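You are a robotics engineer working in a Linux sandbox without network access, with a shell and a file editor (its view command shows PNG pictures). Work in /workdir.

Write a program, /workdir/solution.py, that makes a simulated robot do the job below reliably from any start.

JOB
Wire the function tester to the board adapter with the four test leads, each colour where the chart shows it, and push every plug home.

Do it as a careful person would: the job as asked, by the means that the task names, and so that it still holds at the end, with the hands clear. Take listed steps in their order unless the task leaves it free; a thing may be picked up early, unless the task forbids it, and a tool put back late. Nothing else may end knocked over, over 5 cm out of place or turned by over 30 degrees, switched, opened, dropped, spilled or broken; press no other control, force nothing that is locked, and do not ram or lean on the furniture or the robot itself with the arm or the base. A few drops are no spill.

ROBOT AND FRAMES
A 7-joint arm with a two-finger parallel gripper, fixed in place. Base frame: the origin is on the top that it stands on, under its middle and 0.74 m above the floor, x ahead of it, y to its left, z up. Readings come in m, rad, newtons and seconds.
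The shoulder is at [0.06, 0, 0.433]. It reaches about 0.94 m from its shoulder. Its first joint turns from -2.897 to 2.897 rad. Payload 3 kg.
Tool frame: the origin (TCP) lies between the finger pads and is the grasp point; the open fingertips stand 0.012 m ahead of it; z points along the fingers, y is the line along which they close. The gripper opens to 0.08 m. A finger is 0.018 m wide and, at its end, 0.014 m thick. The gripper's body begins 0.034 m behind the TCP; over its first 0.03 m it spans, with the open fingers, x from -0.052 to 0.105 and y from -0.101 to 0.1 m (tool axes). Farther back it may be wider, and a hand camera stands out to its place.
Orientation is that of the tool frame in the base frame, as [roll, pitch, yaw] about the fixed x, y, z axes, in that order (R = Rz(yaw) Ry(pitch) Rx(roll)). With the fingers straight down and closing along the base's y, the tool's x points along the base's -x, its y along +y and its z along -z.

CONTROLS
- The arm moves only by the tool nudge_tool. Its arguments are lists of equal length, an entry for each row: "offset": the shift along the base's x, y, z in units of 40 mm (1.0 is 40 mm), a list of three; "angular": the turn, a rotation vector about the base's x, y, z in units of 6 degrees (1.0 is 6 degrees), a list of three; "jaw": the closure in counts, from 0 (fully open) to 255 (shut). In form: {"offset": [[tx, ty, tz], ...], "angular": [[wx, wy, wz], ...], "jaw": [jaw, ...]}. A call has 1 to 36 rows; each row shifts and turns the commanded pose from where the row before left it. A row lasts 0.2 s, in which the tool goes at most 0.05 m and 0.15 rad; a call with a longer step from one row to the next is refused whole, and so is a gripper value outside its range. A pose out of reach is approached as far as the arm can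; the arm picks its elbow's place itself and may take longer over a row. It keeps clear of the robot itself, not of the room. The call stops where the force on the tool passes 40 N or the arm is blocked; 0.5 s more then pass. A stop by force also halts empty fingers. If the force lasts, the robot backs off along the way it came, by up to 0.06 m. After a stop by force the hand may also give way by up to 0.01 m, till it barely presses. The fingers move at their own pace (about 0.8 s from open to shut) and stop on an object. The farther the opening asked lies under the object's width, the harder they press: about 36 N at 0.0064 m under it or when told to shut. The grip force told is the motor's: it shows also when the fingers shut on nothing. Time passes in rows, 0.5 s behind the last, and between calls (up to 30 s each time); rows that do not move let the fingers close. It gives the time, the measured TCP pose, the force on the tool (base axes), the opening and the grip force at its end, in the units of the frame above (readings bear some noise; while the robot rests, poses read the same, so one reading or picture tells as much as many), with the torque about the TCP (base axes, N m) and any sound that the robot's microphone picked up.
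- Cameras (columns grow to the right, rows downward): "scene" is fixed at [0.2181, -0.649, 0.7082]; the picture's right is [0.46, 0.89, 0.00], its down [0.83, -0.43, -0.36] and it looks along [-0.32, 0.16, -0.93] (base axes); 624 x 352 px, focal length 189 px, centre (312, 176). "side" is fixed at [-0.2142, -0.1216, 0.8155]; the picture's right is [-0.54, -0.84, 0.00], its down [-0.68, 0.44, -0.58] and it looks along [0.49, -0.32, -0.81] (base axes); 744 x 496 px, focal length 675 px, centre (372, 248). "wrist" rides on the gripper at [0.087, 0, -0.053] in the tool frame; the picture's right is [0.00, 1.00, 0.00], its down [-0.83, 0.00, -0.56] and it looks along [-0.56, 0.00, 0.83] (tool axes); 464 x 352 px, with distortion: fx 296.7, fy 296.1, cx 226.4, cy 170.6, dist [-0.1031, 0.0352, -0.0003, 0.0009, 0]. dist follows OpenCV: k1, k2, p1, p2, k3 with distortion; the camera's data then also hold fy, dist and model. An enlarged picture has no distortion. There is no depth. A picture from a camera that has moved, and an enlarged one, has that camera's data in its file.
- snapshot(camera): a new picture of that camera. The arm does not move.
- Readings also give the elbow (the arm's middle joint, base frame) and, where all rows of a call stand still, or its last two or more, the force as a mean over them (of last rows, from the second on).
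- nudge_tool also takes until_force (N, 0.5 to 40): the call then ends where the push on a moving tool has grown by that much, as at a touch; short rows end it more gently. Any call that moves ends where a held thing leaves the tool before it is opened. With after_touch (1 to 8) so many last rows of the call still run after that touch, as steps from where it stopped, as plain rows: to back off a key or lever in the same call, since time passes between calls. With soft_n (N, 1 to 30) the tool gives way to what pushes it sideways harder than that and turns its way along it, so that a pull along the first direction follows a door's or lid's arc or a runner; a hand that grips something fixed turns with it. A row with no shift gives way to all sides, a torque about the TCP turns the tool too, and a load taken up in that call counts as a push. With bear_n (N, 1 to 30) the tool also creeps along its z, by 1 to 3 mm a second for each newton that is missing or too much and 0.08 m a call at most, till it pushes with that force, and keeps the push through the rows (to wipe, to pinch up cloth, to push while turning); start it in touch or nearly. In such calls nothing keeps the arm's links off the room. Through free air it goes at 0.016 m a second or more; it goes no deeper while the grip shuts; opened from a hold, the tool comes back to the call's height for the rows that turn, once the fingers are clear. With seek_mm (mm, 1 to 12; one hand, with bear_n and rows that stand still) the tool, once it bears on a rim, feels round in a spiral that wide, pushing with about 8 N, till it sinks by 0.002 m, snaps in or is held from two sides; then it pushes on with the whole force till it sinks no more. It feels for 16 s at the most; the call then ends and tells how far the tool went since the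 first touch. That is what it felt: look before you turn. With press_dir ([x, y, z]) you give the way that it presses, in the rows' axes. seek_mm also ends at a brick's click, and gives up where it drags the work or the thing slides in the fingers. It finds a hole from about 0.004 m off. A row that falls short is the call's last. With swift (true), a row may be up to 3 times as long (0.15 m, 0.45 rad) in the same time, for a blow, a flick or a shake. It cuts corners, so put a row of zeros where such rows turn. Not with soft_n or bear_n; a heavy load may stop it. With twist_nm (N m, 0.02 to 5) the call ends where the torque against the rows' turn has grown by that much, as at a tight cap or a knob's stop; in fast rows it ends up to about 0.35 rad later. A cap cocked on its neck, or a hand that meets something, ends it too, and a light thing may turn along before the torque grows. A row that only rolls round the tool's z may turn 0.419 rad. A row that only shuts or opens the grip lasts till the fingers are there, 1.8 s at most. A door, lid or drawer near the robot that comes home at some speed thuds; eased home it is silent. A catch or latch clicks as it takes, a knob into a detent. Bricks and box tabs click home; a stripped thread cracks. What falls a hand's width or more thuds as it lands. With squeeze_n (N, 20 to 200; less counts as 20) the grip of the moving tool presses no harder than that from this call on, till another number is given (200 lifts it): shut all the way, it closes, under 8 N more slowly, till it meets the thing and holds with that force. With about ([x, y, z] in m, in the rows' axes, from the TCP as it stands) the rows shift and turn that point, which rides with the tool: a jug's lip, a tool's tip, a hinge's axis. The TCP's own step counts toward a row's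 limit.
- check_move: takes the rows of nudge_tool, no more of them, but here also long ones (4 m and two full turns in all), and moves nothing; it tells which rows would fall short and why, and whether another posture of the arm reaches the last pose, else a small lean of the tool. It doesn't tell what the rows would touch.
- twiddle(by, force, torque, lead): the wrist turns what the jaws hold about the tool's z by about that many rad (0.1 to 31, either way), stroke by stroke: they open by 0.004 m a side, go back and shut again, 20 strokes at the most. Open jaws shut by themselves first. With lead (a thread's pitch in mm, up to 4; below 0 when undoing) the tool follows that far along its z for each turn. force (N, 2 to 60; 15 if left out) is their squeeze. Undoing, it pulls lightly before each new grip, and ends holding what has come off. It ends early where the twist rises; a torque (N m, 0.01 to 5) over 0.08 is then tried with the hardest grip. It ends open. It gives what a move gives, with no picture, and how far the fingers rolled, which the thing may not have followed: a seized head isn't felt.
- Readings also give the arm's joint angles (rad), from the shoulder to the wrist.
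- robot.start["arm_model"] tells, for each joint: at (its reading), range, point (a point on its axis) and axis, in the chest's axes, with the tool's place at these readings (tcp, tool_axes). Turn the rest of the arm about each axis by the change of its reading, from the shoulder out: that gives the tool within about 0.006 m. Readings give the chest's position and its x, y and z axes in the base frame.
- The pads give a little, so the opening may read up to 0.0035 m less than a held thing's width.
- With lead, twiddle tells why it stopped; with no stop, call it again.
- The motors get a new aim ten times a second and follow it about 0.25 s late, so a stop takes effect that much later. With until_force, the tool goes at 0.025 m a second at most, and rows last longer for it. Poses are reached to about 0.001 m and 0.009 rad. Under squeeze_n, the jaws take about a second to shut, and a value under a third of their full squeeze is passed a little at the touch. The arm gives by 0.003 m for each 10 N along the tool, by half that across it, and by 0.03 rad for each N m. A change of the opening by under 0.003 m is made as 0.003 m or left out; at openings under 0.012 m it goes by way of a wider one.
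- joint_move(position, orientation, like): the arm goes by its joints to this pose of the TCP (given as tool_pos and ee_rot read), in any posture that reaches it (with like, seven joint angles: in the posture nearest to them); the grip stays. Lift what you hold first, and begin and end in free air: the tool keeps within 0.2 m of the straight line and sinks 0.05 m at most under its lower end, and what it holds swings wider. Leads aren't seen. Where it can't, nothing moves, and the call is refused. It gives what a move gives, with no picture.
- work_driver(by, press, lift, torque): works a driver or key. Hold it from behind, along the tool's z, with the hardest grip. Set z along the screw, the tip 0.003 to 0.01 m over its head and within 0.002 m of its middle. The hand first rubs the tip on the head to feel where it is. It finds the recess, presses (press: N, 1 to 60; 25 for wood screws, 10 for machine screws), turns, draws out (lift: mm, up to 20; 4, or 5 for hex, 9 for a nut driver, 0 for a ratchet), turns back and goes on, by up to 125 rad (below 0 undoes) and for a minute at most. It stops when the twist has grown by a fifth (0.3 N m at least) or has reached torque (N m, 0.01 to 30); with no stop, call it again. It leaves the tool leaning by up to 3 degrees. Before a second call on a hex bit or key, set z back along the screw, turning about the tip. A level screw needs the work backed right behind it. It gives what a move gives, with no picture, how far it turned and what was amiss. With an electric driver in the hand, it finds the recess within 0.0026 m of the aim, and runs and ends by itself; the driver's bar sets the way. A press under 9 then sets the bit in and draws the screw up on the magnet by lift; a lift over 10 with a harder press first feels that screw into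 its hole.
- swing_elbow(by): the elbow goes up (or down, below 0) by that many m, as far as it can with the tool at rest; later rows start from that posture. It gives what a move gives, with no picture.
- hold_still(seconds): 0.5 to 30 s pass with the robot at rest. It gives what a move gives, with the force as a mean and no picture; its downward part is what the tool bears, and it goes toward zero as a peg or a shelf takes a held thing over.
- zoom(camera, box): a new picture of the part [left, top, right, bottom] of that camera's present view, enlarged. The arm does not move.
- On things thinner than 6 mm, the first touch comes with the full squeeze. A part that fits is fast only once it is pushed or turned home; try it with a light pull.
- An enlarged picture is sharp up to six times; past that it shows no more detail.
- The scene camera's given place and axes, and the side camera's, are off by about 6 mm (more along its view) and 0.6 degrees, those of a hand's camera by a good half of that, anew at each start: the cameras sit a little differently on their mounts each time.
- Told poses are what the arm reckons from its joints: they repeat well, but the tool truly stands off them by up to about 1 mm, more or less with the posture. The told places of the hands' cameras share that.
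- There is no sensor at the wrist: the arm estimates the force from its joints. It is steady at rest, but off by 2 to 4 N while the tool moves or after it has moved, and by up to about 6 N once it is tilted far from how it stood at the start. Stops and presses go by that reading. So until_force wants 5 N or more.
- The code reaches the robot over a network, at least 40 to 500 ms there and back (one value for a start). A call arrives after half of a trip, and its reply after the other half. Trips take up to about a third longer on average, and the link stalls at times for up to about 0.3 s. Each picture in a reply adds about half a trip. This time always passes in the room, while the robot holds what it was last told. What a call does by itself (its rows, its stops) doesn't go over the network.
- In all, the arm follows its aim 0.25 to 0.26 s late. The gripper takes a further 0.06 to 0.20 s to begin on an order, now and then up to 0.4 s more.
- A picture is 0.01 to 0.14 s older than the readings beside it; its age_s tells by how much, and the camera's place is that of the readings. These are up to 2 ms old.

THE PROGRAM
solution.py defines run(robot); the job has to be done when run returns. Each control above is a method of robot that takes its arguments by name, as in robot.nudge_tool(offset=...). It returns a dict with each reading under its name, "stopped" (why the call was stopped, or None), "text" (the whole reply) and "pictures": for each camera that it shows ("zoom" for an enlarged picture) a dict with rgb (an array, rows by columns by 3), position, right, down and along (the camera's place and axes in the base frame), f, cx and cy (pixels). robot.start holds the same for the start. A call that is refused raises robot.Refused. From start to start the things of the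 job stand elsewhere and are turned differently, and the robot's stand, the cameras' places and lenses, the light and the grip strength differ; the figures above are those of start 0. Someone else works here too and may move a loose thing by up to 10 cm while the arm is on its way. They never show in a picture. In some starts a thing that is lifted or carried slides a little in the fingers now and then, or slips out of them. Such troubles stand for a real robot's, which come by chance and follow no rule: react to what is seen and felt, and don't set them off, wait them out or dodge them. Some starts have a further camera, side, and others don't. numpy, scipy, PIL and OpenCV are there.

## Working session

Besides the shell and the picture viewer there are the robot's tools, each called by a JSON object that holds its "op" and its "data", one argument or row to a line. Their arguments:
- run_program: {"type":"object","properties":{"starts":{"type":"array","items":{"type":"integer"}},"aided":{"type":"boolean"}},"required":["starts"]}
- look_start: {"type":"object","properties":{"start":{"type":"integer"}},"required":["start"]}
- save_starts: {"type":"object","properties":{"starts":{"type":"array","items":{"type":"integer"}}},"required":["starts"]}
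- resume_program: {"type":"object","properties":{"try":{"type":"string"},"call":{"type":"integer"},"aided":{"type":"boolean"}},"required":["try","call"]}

Start 0 reads:
time: 0.0
tool_pos: [-0.0139, -0.4734, 0.332]
ee_rot: [3.14, -0.002, -3.142]
wrist_force: [0.0, 0.0, 0.0]
ft_torque: [0.0, 0.0, 0.0]
finger_gap: 0.08
grip_force: 0.1
joint angles: [-1.71, -0.063, -0.016, 2.423, -0.003, 0.784, -1.723]
elbow: [0.0498, -0.0622, 0.7542]
chest position: [0.0, -0.0002, 0.4328]
chest axes: [[1.0, 0.0, 0.0], [0.0, 1.0, 0.0], [0.0, 0.0, 1.0]]
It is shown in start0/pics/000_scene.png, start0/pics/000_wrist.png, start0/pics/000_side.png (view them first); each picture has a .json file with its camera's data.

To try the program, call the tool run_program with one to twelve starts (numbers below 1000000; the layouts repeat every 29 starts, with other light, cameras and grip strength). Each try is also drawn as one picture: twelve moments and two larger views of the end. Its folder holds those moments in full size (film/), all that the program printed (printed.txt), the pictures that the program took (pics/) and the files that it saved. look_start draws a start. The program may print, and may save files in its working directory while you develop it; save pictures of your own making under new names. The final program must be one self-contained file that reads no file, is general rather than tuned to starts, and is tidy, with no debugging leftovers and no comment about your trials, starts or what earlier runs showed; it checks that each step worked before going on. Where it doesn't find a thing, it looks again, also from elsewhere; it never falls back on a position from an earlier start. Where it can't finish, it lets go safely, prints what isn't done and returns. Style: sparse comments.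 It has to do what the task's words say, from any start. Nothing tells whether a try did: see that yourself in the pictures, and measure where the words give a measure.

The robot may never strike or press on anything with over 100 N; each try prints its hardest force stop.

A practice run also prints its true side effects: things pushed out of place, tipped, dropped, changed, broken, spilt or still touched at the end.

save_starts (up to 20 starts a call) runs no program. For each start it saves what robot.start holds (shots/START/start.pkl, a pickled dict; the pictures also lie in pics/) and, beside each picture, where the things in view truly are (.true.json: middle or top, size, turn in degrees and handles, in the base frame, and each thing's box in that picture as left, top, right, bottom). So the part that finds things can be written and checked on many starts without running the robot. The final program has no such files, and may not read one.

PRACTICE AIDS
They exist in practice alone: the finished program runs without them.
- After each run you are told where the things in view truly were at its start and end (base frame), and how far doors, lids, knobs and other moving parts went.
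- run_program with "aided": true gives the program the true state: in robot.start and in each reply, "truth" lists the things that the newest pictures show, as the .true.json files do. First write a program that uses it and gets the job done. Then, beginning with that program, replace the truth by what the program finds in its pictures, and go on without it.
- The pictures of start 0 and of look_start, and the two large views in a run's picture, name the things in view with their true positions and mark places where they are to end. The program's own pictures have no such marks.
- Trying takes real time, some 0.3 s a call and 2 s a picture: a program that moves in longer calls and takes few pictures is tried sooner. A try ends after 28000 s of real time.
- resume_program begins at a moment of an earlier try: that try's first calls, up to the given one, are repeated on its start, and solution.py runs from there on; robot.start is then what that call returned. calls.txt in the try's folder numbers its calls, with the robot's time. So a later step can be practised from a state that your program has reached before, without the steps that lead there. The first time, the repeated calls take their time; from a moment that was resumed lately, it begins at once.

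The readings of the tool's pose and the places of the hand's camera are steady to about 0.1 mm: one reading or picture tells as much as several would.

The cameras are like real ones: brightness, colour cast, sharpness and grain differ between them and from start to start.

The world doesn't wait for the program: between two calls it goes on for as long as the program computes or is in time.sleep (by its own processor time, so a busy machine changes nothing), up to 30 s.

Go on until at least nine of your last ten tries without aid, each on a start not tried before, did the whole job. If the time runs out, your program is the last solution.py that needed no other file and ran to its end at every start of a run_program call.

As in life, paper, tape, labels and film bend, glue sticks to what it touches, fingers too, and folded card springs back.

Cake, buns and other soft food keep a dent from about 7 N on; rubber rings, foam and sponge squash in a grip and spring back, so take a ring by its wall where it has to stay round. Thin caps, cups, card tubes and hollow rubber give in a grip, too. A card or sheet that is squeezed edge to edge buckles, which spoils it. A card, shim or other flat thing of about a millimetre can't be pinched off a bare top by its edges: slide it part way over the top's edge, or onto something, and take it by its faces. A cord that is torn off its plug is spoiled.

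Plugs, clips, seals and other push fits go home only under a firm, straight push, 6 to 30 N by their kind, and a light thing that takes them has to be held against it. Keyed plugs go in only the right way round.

```bash
cd /workdir; ls -laR . | head -50; cat start0/pics/*.json; nproc; free -g; python3 -V
```

```text
.:
total 16
drwxr-xr-x  4 agent agent 4096 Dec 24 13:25 .
drwxr-xr-x 22 root  root  4096 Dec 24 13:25 ..
drwxr-xr-x  2 agent agent 4096 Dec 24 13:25 pics
drwxr-xr-x  3 agent agent 4096 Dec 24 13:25 start0

./pics:
total 8
drwxr-xr-x 2 agent agent 4096 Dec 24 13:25 .
drwxr-xr-x 4 agent agent 4096 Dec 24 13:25 ..

./start0:
total 12
drwxr-xr-x 3 agent agent 4096 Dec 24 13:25 .
drwxr-xr-x 4 agent agent 4096 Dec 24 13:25 ..
drwxr-xr-x 2 agent agent 4096 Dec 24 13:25 pics

./start0/pics:
total 1192
drwxr-xr-x 2 agent agent   4096 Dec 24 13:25 .
drwxr-xr-x 3 agent agent   4096 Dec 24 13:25 ..
-rw-r--r-- 1 agent agent    194 Jan  1  1970 000_scene.json
-rw-r--r-- 1 agent agent 348297 Jan  1  1970 000_scene.png
-rw-r--r-- 1 agent agent    201 Jan  1  1970 000_side.json
-rw-r--r-- 1 agent agent 592344 Jan  1  1970 000_side.png
-rw-r--r-- 1 agent agent    276 Jan  1  1970 000_wrist.json
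-rw-r--r-- 1 agent agent 253768 Jan  1  1970 000_wrist.png
{"position": [0.2181, -0.649, 0.7082], "right": [0.4622, 0.8868, 0.0], "down": [0.829, -0.432, -0.3552], "along": [-0.315, 0.1642, -0.9348], "f": 188.7, "cx": 312.0, "cy": 176.0, "age_s": 0.121}{"position": [-0.2142, -0.1216, 0.8155], "right": [-0.5443, -0.8389, 0.0], "down": [-0.6805, 0.4416, -0.5847], "along": [0.4905, -0.3183, -0.8112], "f": 675.0, "cx": 372.0, "cy": 248.0, "age_s": 0.128}{"position": [-0.1005, -0.4732, 0.3864], "right": [-0.0005, 1.0, 0.003], "down": [0.8268, -0.0012, 0.5625], "along": [0.5625, 0.0027, -0.8268], "f": 296.7, "cx": 226.4, "cy": 170.6, "fy": 296.1, "dist": [-0.1031, 0.0352, -0.0003, 0.0009, 0], "model": "radial", "age_s": 0.124}2
               total        used        free      shared  buff/cache   available
Mem:               3           0           3           0           0           3
Swap:              0           0           0
Python 3.13.15
```

View /workdir/start0/pics/000_scene.png

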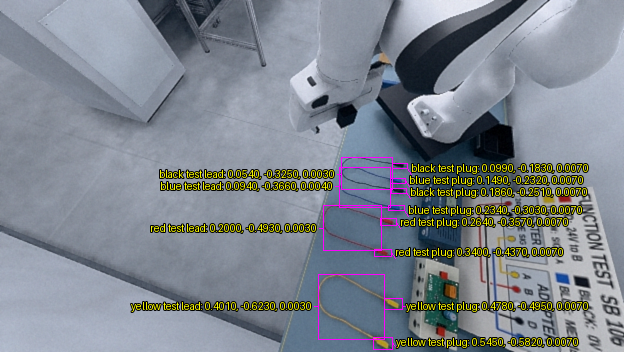

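View /workdir/start0/pics/000_wrist.png

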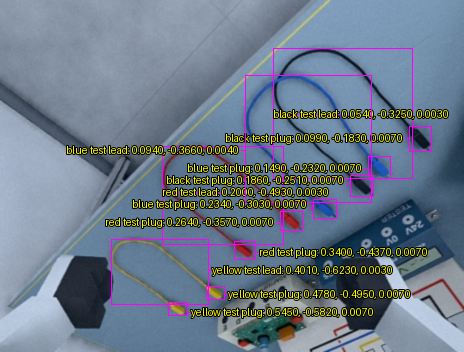

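View /workdir/start0/pics/000_side.png

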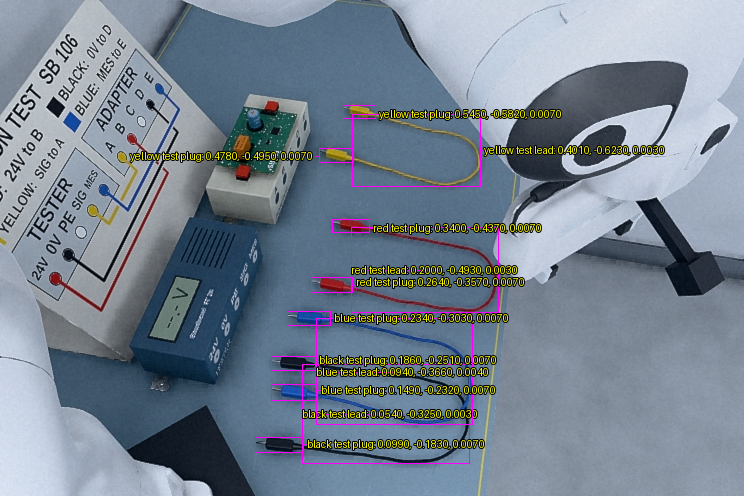

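{"op": "save_starts", "data": {
  "starts": [0,1,2,3,4,5,6,7,8,9,10,11,12,13,14,15,16,17,18,19]
}}

```text
shots/0: start.pkl, pics/000_scene.true.json, pics/000_wrist.true.json, pics/000_side.true.json
shots/1: start.pkl, pics/000_scene.true.json, pics/000_wrist.true.json, pics/000_side.true.json
shots/2: start.pkl, pics/000_scene.true.json, pics/000_wrist.true.json, pics/000_side.true.json
shots/3: start.pkl, pics/000_scene.true.json, pics/000_wrist.true.json, pics/000_side.true.json
shots/4: start.pkl, pics/000_scene.true.json, pics/000_wrist.true.json, pics/000_side.true.json
shots/5: start.pkl, pics/000_scene.true.json, pics/000_wrist.true.json, pics/000_side.true.json
shots/6: start.pkl, pics/000_scene.true.json, pics/000_wrist.true.json, pics/000_side.true.json
shots/7: start.pkl, pics/000_scene.true.json, pics/000_wrist.true.json, pics/000_side.true.json
shots/8: start.pkl, pics/000_scene.true.json, pics/000_wrist.true.json, pics/000_side.true.json
shots/9: start.pkl, pics/000_scene.true.json, pics/000_wrist.true.json, pics/000_side.true.json
shots/10: start.pkl, pics/000_scene.true.json, pics/000_wrist.true.json, pics/000_side.true.json
shots/11: start.pkl, pics/000_scene.true.json, pics/000_wrist.true.json, pics/000_side.true.json
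shots/12: start.pkl, pics/000_scene.true.json, pics/000_wrist.true.json, pics/000_side.true.json
shots/13: start.pkl, pics/000_scene.true.json, pics/000_wrist.true.json, pics/000_side.true.json
shots/14: start.pkl, pics/000_scene.true.json, pics/000_wrist.true.json, pics/000_side.true.json
shots/15: start.pkl, pics/000_scene.true.json, pics/000_wrist.true.json, pics/000_side.true.json
shots/16: start.pkl, pics/000_scene.true.json, pics/000_wrist.true.json, pics/000_side.true.json
shots/17: start.pkl, pics/000_scene.true.json, pics/000_wrist.true.json, pics/000_side.true.json
shots/18: start.pkl, pics/000_scene.true.json, pics/000_wrist.true.json, pics/000_side.true.json
shots/19: start.pkl, pics/000_scene.true.json, pics/000_wrist.true.json, pics/000_side.true.json
```

{"op": "look_start", "data": {
  "start": 1
}}

```text
time: 0.0
tool_pos: [0.1357, -0.4398, 0.3543]
ee_rot: [3.14, 0.0, 3.141]
wrist_force: [0.0, 0.0, 0.0]
ft_torque: [0.0, 0.0, 0.0]
finger_gap: 0.08
grip_force: 0.1
joint angles: [-1.395, -0.197, -0.005, 2.506, 0.0, 0.833, -1.4]
elbow: [0.0629, -0.0189, 0.759]
chest position: [0.0, 0.0002, 0.433]
chest axes: [[1.0, 0.0, 0.0], [0.0, 1.0, 0.0], [0.0, 0.0, 1.0]]
pictures: runs/002_start1/pics/000_scene.png, runs/002_start1/pics/000_wrist.png, runs/002_start1/pics/000_side.png
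```

```bash
cd /workdir; ls shots/0 shots/0/pics; cat shots/0/pics/*.true.json; python3 -c "
import pickle
d=pickle.load(open('shots/0/start.pkl','rb'))
for k,v in d.items():
    if k=='pictures':
        for c,p in v.items(): print(c,{a:(b if a!='rgb' else b.shape) for a,b in p.items()})
    else: print(k,v)
"; pip list 2>/dev/null; fc-list | head -30
```

```text
shots/0:
pics
start.pkl

shots/0/pics:
000_scene.json
000_scene.png
000_scene.true.json
000_side.json
000_side.png
000_side.true.json
000_wrist.json
000_wrist.png
000_wrist.true.json
{"time_s": 0.0, "things": [{"name": "red test lead", "centre": [0.2, -0.493, 0.003], "corners": [[0.118, -0.513, 0.002], [0.181, -0.573, 0.002], [0.32, -0.455, 0.007], [0.244, -0.376, 0.007]], "top_z": 0.007, "box": [323, 205, 381, 250]}, {"name": "red test plug", "centre": [0.264, -0.357, 0.007], "size": [0.013, 0.013, 0.059], "yaw": -46.0, "tilt": 90, "foot_top_z": [0.0, 0.013], "box": [380, 218, 396, 225]}, {"name": "red test plug", "centre": [0.34, -0.437, 0.007], "size": [0.013, 0.013, 0.059], "yaw": -46.0, "tilt": 90, "foot_top_z": [0.0, 0.013], "box": [374, 249, 391, 256]}, {"name": "black test lead", "centre": [0.054, -0.325, 0.003], "corners": [[-0.022, -0.36, 0.002], [0.031, -0.408, 0.002], [0.169, -0.272, 0.007], [0.082, -0.204, 0.007]], "top_z": 0.007, "box": [341, 157, 392, 189]}, {"name": "black test plug", "centre": [0.099, -0.183, 0.007], "size": [0.013, 0.013, 0.059], "yaw": -40.0, "tilt": 90, "foot_top_z": [0.0, 0.013], "box": [392, 163, 407, 168]}, {"name": "black test plug", "centre": [0.186, -0.251, 0.007], "size": [0.013, 0.013, 0.059], "yaw": -40.0, "tilt": 90, "foot_top_z": [0.0, 0.013], "box": [391, 188, 406, 193]}, {"name": "yellow test lead", "centre": [0.401, -0.623, 0.003], "corners": [[0.373, -0.7, 0.002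], [0.523, -0.599, 0.007], [0.457, -0.512, 0.007], [0.319, -0.64, 0.002]], "top_z": 0.007, "box": [318, 274, 384, 339]}, {"name": "yellow test plug", "centre": [0.478, -0.495, 0.007], "size": [0.013, 0.013, 0.059], "yaw": -53.0, "tilt": 90, "foot_top_z": [0.0, 0.013], "box": [384, 298, 402, 309]}, {"name": "yellow test plug", "centre": [0.545, -0.582, 0.007], "size": [0.013, 0.013, 0.059], "yaw": -53.0, "tilt": 90, "foot_top_z": [0.0, 0.013], "box": [373, 337, 392, 349]}, {"name": "blue test lead", "centre": [0.094, -0.366, 0.004], "corners": [[0.069, -0.444, 0.003], [0.217, -0.324, 0.007], [0.131, -0.252, 0.007], [0.01, -0.385, 0.006]], "top_z": 0.007, "box": [339, 167, 390, 207]}, {"name": "blue test plug", "centre": [0.149, -0.232, 0.007], "size": [0.013, 0.013, 0.059], "yaw": -42.0, "tilt": 90, "foot_top_z": [0.0, 0.013], "box": [390, 178, 405, 183]}, {"name": "blue test plug", "centre": [0.234, -0.303, 0.007], "size": [0.013, 0.013, 0.059], "yaw": -40.0, "tilt": 90, "foot_top_z": [0.0, 0.013], "box": [388, 205, 404, 210]}]}{"time_s": 0.0, "things": [{"name": "red test lead", "centre": [0.2, -0.493, 0.003], "corners": [[0.118, -0.513, 0.002], [0.181, -0.573, 0.002], [0.32, -0.455, 0.007], [0.244, -0.376, 0.007]], "top_z": 0.007, "box": [351, 227, 498, 312]}, {"name": "red test plug", "centre": [0.264, -0.357, 0.007], "size": [0.013, 0.013, 0.059], "yaw": -46.0, "tilt": 90, "foot_top_z": [0.0, 0.013], "box": [311, 277, 352, 292]}, {"name": "red test plug", "centre": [0.34, -0.437, 0.007], "size": [0.013, 0.013, 0.059], "yaw": -46.0, "tilt": 90, "foot_top_z": [0.0, 0.013], "box": [332, 219, 369, 232]}, {"name": "black test lead", "centre": [0.054, -0.325, 0.003], "corners": [[-0.022, -0.36, 0.002], [0.031, -0.408, 0.002], [0.169, -0.272, 0.007], [0.082, -0.204, 0.007]],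 "top_z": 0.007, "box": [302, 364, 469, 463]}, {"name": "black test plug", "centre": [0.099, -0.183, 0.007], "size": [0.013, 0.013, 0.059], "yaw": -40.0, "tilt": 90, "foot_top_z": [0.0, 0.013], "box": [255, 437, 303, 452]}, {"name": "black test plug", "centre": [0.186, -0.251, 0.007], "size": [0.013, 0.013, 0.059], "yaw": -40.0, "tilt": 90, "foot_top_z": [0.0, 0.013], "box": [271, 356, 315, 370]}, {"name": "yellow test lead", "centre": [0.401, -0.623, 0.003], "corners": [[0.373, -0.7, 0.002], [0.523, -0.599, 0.007], [0.457, -0.512, 0.007], [0.319, -0.64, 0.002]], "top_z": 0.007, "box": [352, 114, 480, 186]}, {"name": "yellow test plug", "centre": [0.478, -0.495, 0.007], "size": [0.013, 0.013, 0.059], "yaw": -53.0, "tilt": 90, "foot_top_z": [0.0, 0.013], "box": [319, 148, 353, 162]}, {"name": "yellow test plug", "centre": [0.545, -0.582, 0.007], "size": [0.013, 0.013, 0.059], "yaw": -53.0, "tilt": 90, "foot_top_z": [0.0, 0.013], "box": [343, 105, 375, 118]}, {"name": "blue test lead", "centre": [0.094, -0.366, 0.004], "corners": [[0.069, -0.444, 0.003], [0.217, -0.324, 0.007], [0.131, -0.252, 0.007], [0.01, -0.385, 0.006]], "top_z": 0.007, "box": [316, 318, 472, 424]}, {"name": "blue test plug", "centre": [0.149, -0.232, 0.007], "size": [0.013, 0.013, 0.059], "yaw": -42.0, "tilt": 90, "foot_top_z": [0.0, 0.013], "box": [271, 384, 317, 400]}, {"name": "blue test plug", "centre": [0.234, -0.303, 0.007], "size": [0.013, 0.013, 0.059], "yaw": -40.0, "tilt": 90, "foot_top_z": [0.0, 0.013], "box": [287, 311, 330, 325]}]}{"time_s": 0.0, "things": [{"name": "red test lead", "centre": [0.2, -0.493, 0.003], "corners": [[0.118, -0.513, 0.002], [0.181, -0.573, 0.002], [0.32, -0.455, 0.007], [0.244, -0.376, 0.007]], "top_z": 0.007, "box": [162, 146, 283, 244]}, {"name": "red test plug",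 "centre": [0.264, -0.357, 0.007], "size": [0.013, 0.013, 0.059], "yaw": -46.0, "tilt": 90, "foot_top_z": [0.0, 0.013], "box": [280, 211, 302, 230]}, {"name": "red test plug", "centre": [0.34, -0.437, 0.007], "size": [0.013, 0.013, 0.059], "yaw": -46.0, "tilt": 90, "foot_top_z": [0.0, 0.013], "box": [234, 241, 255, 259]}, {"name": "black test lead", "centre": [0.054, -0.325, 0.003], "corners": [[-0.022, -0.36, 0.002], [0.031, -0.408, 0.002], [0.169, -0.272, 0.007], [0.082, -0.204, 0.007]], "top_z": 0.007, "box": [273, 48, 412, 178]}, {"name": "black test plug", "centre": [0.099, -0.183, 0.007], "size": [0.013, 0.013, 0.059], "yaw": -40.0, "tilt": 90, "foot_top_z": [0.0, 0.013], "box": [409, 126, 431, 151]}, {"name": "black test plug", "centre": [0.186, -0.251, 0.007], "size": [0.013, 0.013, 0.059], "yaw": -40.0, "tilt": 90, "foot_top_z": [0.0, 0.013], "box": [350, 175, 373, 196]}, {"name": "yellow test lead", "centre": [0.401, -0.623, 0.003], "corners": [[0.373, -0.7, 0.002], [0.523, -0.599, 0.007], [0.457, -0.512, 0.007], [0.319, -0.64, 0.002]], "top_z": 0.007, "box": [111, 239, 208, 304]}, {"name": "yellow test plug", "centre": [0.478, -0.495, 0.007], "size": [0.013, 0.013, 0.059], "yaw": -53.0, "tilt": 90, "foot_top_z": [0.0, 0.013], "box": [206, 286, 224, 299]}, {"name": "yellow test plug", "centre": [0.545, -0.582, 0.007], "size": [0.013, 0.013, 0.059], "yaw": -53.0, "tilt": 90, "foot_top_z": [0.0, 0.013], "box": [168, 302, 187, 315]}, {"name": "blue test lead", "centre": [0.094, -0.366, 0.004], "corners": [[0.069, -0.444, 0.003], [0.217, -0.324, 0.007], [0.131, -0.252, 0.007], [0.01, -0.385, 0.006]], "top_z": 0.007, "box": [245, 75, 371, 202]}, {"name": "blue test plug", "centre": [0.149, -0.232, 0.007], "size": [0.013, 0.013, 0.059], "yaw": -42.0, "tilt": 90, "foot_top_z":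 [0.0, 0.013], "box": [368, 156, 390, 178]}, {"name": "blue test plug", "centre": [0.234, -0.303, 0.007], "size": [0.013, 0.013, 0.059], "yaw": -40.0, "tilt": 90, "foot_top_z": [0.0, 0.013], "box": [313, 199, 336, 218]}]}stopped None
text time: 0.0
tool_pos: [-0.0139, -0.4734, 0.332]
ee_rot: [3.14, -0.002, -3.142]
wrist_force: [0.0, 0.0, 0.0]
ft_torque: [0.0, 0.0, 0.0]
finger_gap: 0.08
grip_force: 0.1
joint angles: [-1.71, -0.063, -0.016, 2.423, -0.003, 0.784, -1.723]
elbow: [0.0498, -0.0622, 0.7542]
chest position: [0.0, -0.0002, 0.4328]
chest axes: [[1.0, 0.0, 0.0], [0.0, 1.0, 0.0], [0.0, 0.0, 1.0]]
time 0.0
tool_pos [-0.0139, -0.4734, 0.332]
ee_rot [3.14, -0.002, -3.142]
wrist_force [0.0, 0.0, 0.0]
ft_torque [0.0, 0.0, 0.0]
finger_gap 0.08
grip_force 0.1
joint angles [-1.71, -0.063, -0.016, 2.423, -0.003, 0.784, -1.723]
elbow [0.0498, -0.0622, 0.7542]
chest position [0.0, -0.0002, 0.4328]
chest axes [[1.0, 0.0, 0.0], [0.0, 1.0, 0.0], [0.0, 0.0, 1.0]]
scene {'position': array([ 0.2181, -0.649 ,  0.7082]), 'right': array([0.4622, 0.8868, 0.    ]), 'down': array([ 0.829 , -0.432 , -0.3552]), 'along': array([-0.315 ,  0.1642, -0.9348]), 'f': 188.7, 'cx': 312.0, 'cy': 176.0, 'age_s': 0.121, 'rgb': (352, 624, 3)}
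wrist {'position': array([-0.1005, -0.4732,  0.3864]), 'right': array([-5.e-04,  1.e+00,  3.e-03]), 'down': array([ 0.8268, -0.0012,  0.5625]), 'along': array([ 0.5625,  0.0027, -0.8268]), 'f': 296.7, 'cx': 226.4, 'cy': 170.6, 'fy': 296.1, 'dist': array([-0.1031,  0.0352, -0.0003,  0.0009,  0.    ]), 'model': 'radial', 'age_s': 0.124, 'rgb': (352, 464, 3)}
side {'position': array([-0.2142, -0.1216,  0.8155]), 'right': array([-0.5443, -0.8389,  0.    ]), 'down': array([-0.6805,  0.4416, -0.5847]), 'along': array([ 0.4905, -0.3183, -0.8112]), 'f': 675.0, 'cx': 372.0, 'cy': 248.0, 'age_s': 0.128, 'rgb': (496, 744, 3)}
arm_model {'at': [-1.71025, -0.06336, -0.01484, 2.42304, -0.00297, 0.78365, -1.72299], 'range': [[-2.86234, 2.86234], [-1.72788, 1.72788], [-2.86234, 2.86234], [0.10472, 3.03687], [-2.86234, 2.86234], [-0.57596, 3.12414], [-3.64774, 2.07694]], 'point': [[0.06, 0.0, 0.0], [0.06, 0.0, 0.0], [0.0628, 0.0198, 0.3154], [0.0501, -0.0615, 0.3206], [-0.0003, -0.3868, 0.1063], [-0.0003, -0.3868, 0.1063], [-0.0137, -0.4736, -0.0008]], 'axis': [[0.0, 0.0, 1.0], [0.9903, -0.1391, 0.0], [0.0088, 0.0628, 0.998], [0.9881, -0.1537, 0.0009], [-0.1077, -0.6965, -0.7095], [0.9884, -0.1517, -0.0011], [-0.0009, 0.0018, -1.0]], 'slides': [False, False, False, False, False, False, False], 'tcp': [-0.0138, -0.4734, -0.1008], 'tool_axes': [[-1.0, 0.0001, 0.0009], [0.0001, 1.0, 0.0018], [-0.0009, 0.0018, -1.0]]}bash: fc-list: command not found
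```

{"op": "save_starts", "data": {
  "starts": [20,21,22,23,24,25,26,27,28]
}}

```text
shots/20: start.pkl, pics/000_scene.true.json, pics/000_wrist.true.json, pics/000_side.true.json
shots/21: start.pkl, pics/000_scene.true.json, pics/000_wrist.true.json, pics/000_side.true.json
shots/22: start.pkl, pics/000_scene.true.json, pics/000_wrist.true.json, pics/000_side.true.json
shots/23: start.pkl, pics/000_scene.true.json, pics/000_wrist.true.json, pics/000_side.true.json
shots/24: start.pkl, pics/000_scene.true.json, pics/000_wrist.true.json, pics/000_side.true.json
shots/25: start.pkl, pics/000_scene.true.json, pics/000_wrist.true.json, pics/000_side.true.json
shots/26: start.pkl, pics/000_scene.true.json, pics/000_wrist.true.json, pics/000_side.true.json
shots/27: start.pkl, pics/000_scene.true.json, pics/000_wrist.true.json, pics/000_side.true.json
shots/28: start.pkl, pics/000_scene.true.json, pics/000_wrist.true.json, pics/000_side.true.json
```

```bash
cd /workdir; mkdir -p dev v; python3 -c "
import pickle, numpy as np, cv2, sys
print(cv2.__version__, np.__version__)
import scipy, PIL; print(scipy.__version__, PIL.__version__)
ims=[];sides=[];wr=[]
for s in range(29):
    d=pickle.load(open(f'shots/{s}/start.pkl','rb'))
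    P=d['pictures']
    print(s,d['tool_pos'],d['ee_rot'],{c:(p['rgb'].shape,p['f'],np.round(p['position'],2).tolist()) for c,p in P.items()})
    def lab(im,w,h):
        im=cv2.resize(im[...,::-1].copy(),(w,h),interpolation=cv2.INTER_AREA); cv2.putText(im,str(s),(5,25),0,0.9,(0,0,255),2); return im
    ims.append(lab(P['scene']['rgb'],624,352))
    wr.append(lab(P['wrist']['rgb'],464,352))
    if 'side' in P: sides.append(lab(P['side']['rgb'],744,496))
def mont(L,c,name):
    while len(L)%c: L=L+[np.zeros_like(L[0])]
    cv2.imwrite(name,np.vstack([np.hstack(L[i:i+c]) for i in range(0,len(L),c)]))
mont(ims[:15],3,'v/scene_a.png');mont(ims[15:],3,'v/scene_b.png')
mont(wr[:16],4,'v/wr_a.png');mont(wr[16:],4,'v/wr_b.png')
mont(sides[:6],2,'v/side_a.png');mont(sides[6:12],2,'v/side_b.png')
"
```

```text
4.12.0 2.3.5
1.16.1 12.3.0
0 [-0.0139, -0.4734, 0.332] [3.14, -0.002, -3.142] {'scene': ((352, 624, 3), 188.7, [0.22, -0.65, 0.71]), 'wrist': ((352, 464, 3), 296.7, [-0.1, -0.47, 0.39]), 'side': ((496, 744, 3), 675.0, [-0.21, -0.12, 0.82])}
1 [0.1357, -0.4398, 0.3543] [3.14, 0.0, 3.141] {'scene': ((352, 624, 3), 188.7, [0.4, -0.65, 0.55]), 'wrist': ((352, 464, 3), 296.7, [0.05, -0.44, 0.41]), 'side': ((496, 744, 3), 630.2, [-0.53, -0.2, 0.34])}
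2 [0.4039, -0.2689, 0.358] [-3.138, 0.002, 3.14] {'scene': ((352, 624, 3), 234.0, [0.4, -0.65, 0.71]), 'wrist': ((352, 464, 3), 296.7, [0.32, -0.27, 0.41]), 'side': ((496, 744, 3), 681.4, [-0.03, -0.47, 0.74])}
3 [-0.0917, -0.5192, 0.3631] [-3.141, 0.0, 3.142] {'scene': ((352, 624, 3), 288.2, [0.05, -0.65, 0.71]), 'wrist': ((352, 464, 3), 296.7, [-0.18, -0.52, 0.42]), 'side': ((496, 744, 3), 655.1, [-0.35, -0.3, 0.75])}
4 [0.1922, -0.4694, 0.3615] [-3.141, 0.0, -3.141] {'scene': ((352, 624, 3), 188.7, [0.4, -0.65, 0.55]), 'wrist': ((352, 464, 3), 296.7, [0.11, -0.47, 0.42]), 'side': ((496, 744, 3), 681.4, [-0.35, -0.11, 0.73])}
5 [0.2484, -0.4182, 0.3149] [-3.141, 0.0, 3.141] {'scene': ((352, 624, 3), 210.9, [0.05, -0.65, 0.55]), 'wrist': ((352, 464, 3), 296.7, [0.16, -0.42, 0.37]), 'side': ((496, 744, 3), 677.2, [-0.4, -0.33, 0.77])}
6 [0.3683, -0.3041, 0.3117] [3.141, 0.0, 3.14] {'scene': ((352, 624, 3), 216.0, [0.4, -0.65, 0.55]), 'wrist': ((352, 464, 3), 296.7, [0.28, -0.3, 0.37]), 'side': ((496, 744, 3), 681.4, [-0.12, -0.3, 0.82])}
7 [0.1936, -0.4447, 0.2731] [3.142, 0.0, -3.142] {'scene': ((352, 624, 3), 235.5, [0.05, -0.65, 0.55]), 'wrist': ((352, 464, 3), 296.7, [0.11, -0.44, 0.33]), 'side': ((496, 744, 3), 643.2, [-0.3, -0.02, 0.65])}
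8 [0.2263, -0.3592, 0.3425] [3.14, 0.0, 3.142] {'scene': ((352, 624, 3), 188.7, [0.4, -0.65, 0.55]), 'wrist': ((352, 464, 3), 296.7, [0.14, -0.36, 0.4]), 'side': ((496, 744, 3), 611.8, [0.42, -1.11, 0.62])}
9 [0.4552, -0.1513, 0.3582] [3.141, 0.0, -3.142] {'scene': ((352, 624, 3), 215.2, [0.4, -0.65, 0.71]), 'wrist': ((352, 464, 3), 296.7, [0.37, -0.15, 0.41]), 'side': ((496, 744, 3), 681.4, [0.69, -1.17, 0.43])}
10 [0.4075, -0.1822, 0.2973] [-3.142, 0.0, 3.14] {'scene': ((352, 624, 3), 197.3, [0.05, -0.5, 0.55]), 'wrist': ((352, 464, 3), 296.7, [0.32, -0.18, 0.35]), 'side': ((496, 744, 3), 669.7, [-0.52, -0.33, 0.52])}
11 [0.4349, -0.1101, 0.33] [3.141, 0.0, 3.141] {'scene': ((352, 624, 3), 188.7, [0.22, -0.65, 0.55]), 'wrist': ((352, 464, 3), 296.7, [0.35, -0.11, 0.38]), 'side': ((496, 744, 3), 674.5, [-0.37, -0.22, 0.72])}
12 [0.2467, -0.3544, 0.303] [-3.141, 0.0, 3.141] {'scene': ((352, 624, 3), 188.7, [0.4, -0.65, 0.55]), 'wrist': ((352, 464, 3), 296.7, [0.16, -0.35, 0.36]), 'side': ((496, 744, 3), 673.5, [-0.4, 0.0, 0.44])}
13 [-0.0076, -0.3913, 0.3704] [3.142, -0.002, -3.139] {'scene': ((352, 624, 3), 191.9, [0.4, -0.65, 0.71]), 'wrist': ((352, 464, 3), 296.7, [-0.09, -0.39, 0.42]), 'side': ((496, 744, 3), 672.7, [-0.53, -0.3, 0.39])}
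14 [0.0059, -0.4397, 0.3145] [-3.14, 0.0, 3.141] {'scene': ((352, 624, 3), 232.3, [0.4, -0.5, 0.71]), 'wrist': ((352, 464, 3), 296.7, [-0.08, -0.44, 0.37]), 'side': ((496, 744, 3), 582.9, [0.37, -1.18, 0.48])}
15 [0.1866, -0.5035, 0.3523] [3.14, 0.0, 3.141] {'scene': ((352, 624, 3), 190.2, [0.4, -0.65, 0.55]), 'wrist': ((352, 464, 3), 296.7, [0.1, -0.5, 0.41]), 'side': ((496, 744, 3), 681.4, [-0.2, -0.17, 0.84])}
16 [0.303, -0.4035, 0.3501] [3.141, 0.0, -3.141] {'scene': ((352, 624, 3), 191.8, [0.05, -0.65, 0.71]), 'wrist': ((352, 464, 3), 296.7, [0.22, -0.4, 0.4]), 'side': ((496, 744, 3), 664.3, [0.52, -1.11, 0.7])}
17 [0.2292, -0.3888, 0.2725] [3.142, 0.0, -3.141] {'scene': ((352, 624, 3), 226.7, [0.4, -0.5, 0.55]), 'wrist': ((352, 464, 3), 296.7, [0.14, -0.39, 0.33]), 'side': ((496, 744, 3), 679.4, [0.71, -1.1, 0.52])}
18 [0.1076, -0.4813, 0.2691] [-3.138, 0.0, 3.138] {'scene': ((352, 624, 3), 244.5, [0.4, -0.65, 0.55]), 'wrist': ((352, 464, 3), 296.7, [0.02, -0.48, 0.32]), 'side': ((496, 744, 3), 670.5, [-0.34, -0.15, 0.75])}
19 [0.1692, -0.5245, 0.2833] [-3.142, 0.0, -3.14] {'scene': ((352, 624, 3), 188.7, [0.4, -0.65, 0.55]), 'wrist': ((352, 464, 3), 296.7, [0.08, -0.52, 0.34]), 'side': ((496, 744, 3), 665.0, [-0.43, -0.43, 0.67])}
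20 [0.4453, -0.1927, 0.3347] [3.142, 0.0, 3.141] {'scene': ((352, 624, 3), 227.0, [0.05, -0.5, 0.71]), 'wrist': ((352, 464, 3), 296.7, [0.36, -0.19, 0.39]), 'side': ((496, 744, 3), 669.8, [-0.56, -0.13, 0.42])}
21 [0.31, -0.4228, 0.3755] [-3.141, 0.0, 3.141] {'scene': ((352, 624, 3), 247.1, [0.05, -0.5, 0.71]), 'wrist': ((352, 464, 3), 296.7, [0.22, -0.42, 0.43]), 'side': ((496, 744, 3), 664.9, [-0.33, -0.25, 0.76])}
22 [0.2458, -0.4182, 0.3443] [-3.141, 0.0, 3.14] {'scene': ((352, 624, 3), 218.8, [0.05, -0.5, 0.55]), 'wrist': ((352, 464, 3), 296.7, [0.16, -0.42, 0.4]), 'side': ((496, 744, 3), 621.3, [-0.4, -0.13, 0.6])}
23 [-0.0194, -0.4661, 0.3383] [3.142, 0.0, 3.142] {'scene': ((352, 624, 3), 234.5, [0.05, -0.65, 0.71]), 'wrist': ((352, 464, 3), 296.7, [-0.11, -0.47, 0.39]), 'side': ((496, 744, 3), 672.7, [0.66, -1.15, 0.36])}
24 [0.4483, -0.1856, 0.3383] [3.14, 0.0, 3.137] {'scene': ((352, 624, 3), 215.6, [0.05, -0.65, 0.55]), 'wrist': ((352, 464, 3), 296.7, [0.36, -0.18, 0.39]), 'side': ((496, 744, 3), 681.4, [-0.48, 0.02, 0.48])}
25 [0.2232, -0.4306, 0.3481] [-3.141, 0.0, -3.14] {'scene': ((352, 624, 3), 271.6, [0.05, -0.65, 0.71]), 'wrist': ((352, 464, 3), 296.7, [0.14, -0.43, 0.4]), 'side': ((496, 744, 3), 669.6, [-0.38, -0.22, 0.68])}
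26 [0.4182, -0.3052, 0.2866] [-3.142, 0.0, 3.14] {'scene': ((352, 624, 3), 191.7, [0.4, -0.65, 0.71]), 'wrist': ((352, 464, 3), 296.7, [0.33, -0.3, 0.34]), 'side': ((496, 744, 3), 656.7, [0.7, -1.03, 0.65])}
27 [0.4085, -0.2617, 0.2777] [-3.142, 0.0, -3.141] {'scene': ((352, 624, 3), 188.7, [0.4, -0.65, 0.55]), 'wrist': ((352, 464, 3), 296.7, [0.32, -0.26, 0.33]), 'side': ((496, 744, 3), 672.7, [0.68, -1.14, 0.4])}
28 [0.4653, -0.1372, 0.3195] [-3.142, 0.0, 3.141] {'scene': ((352, 624, 3), 213.5, [0.05, -0.65, 0.71]), 'wrist': ((352, 464, 3), 296.7, [0.38, -0.14, 0.37]), 'side': ((496, 744, 3), 681.4, [-0.59, -0.36, 0.44])}
```

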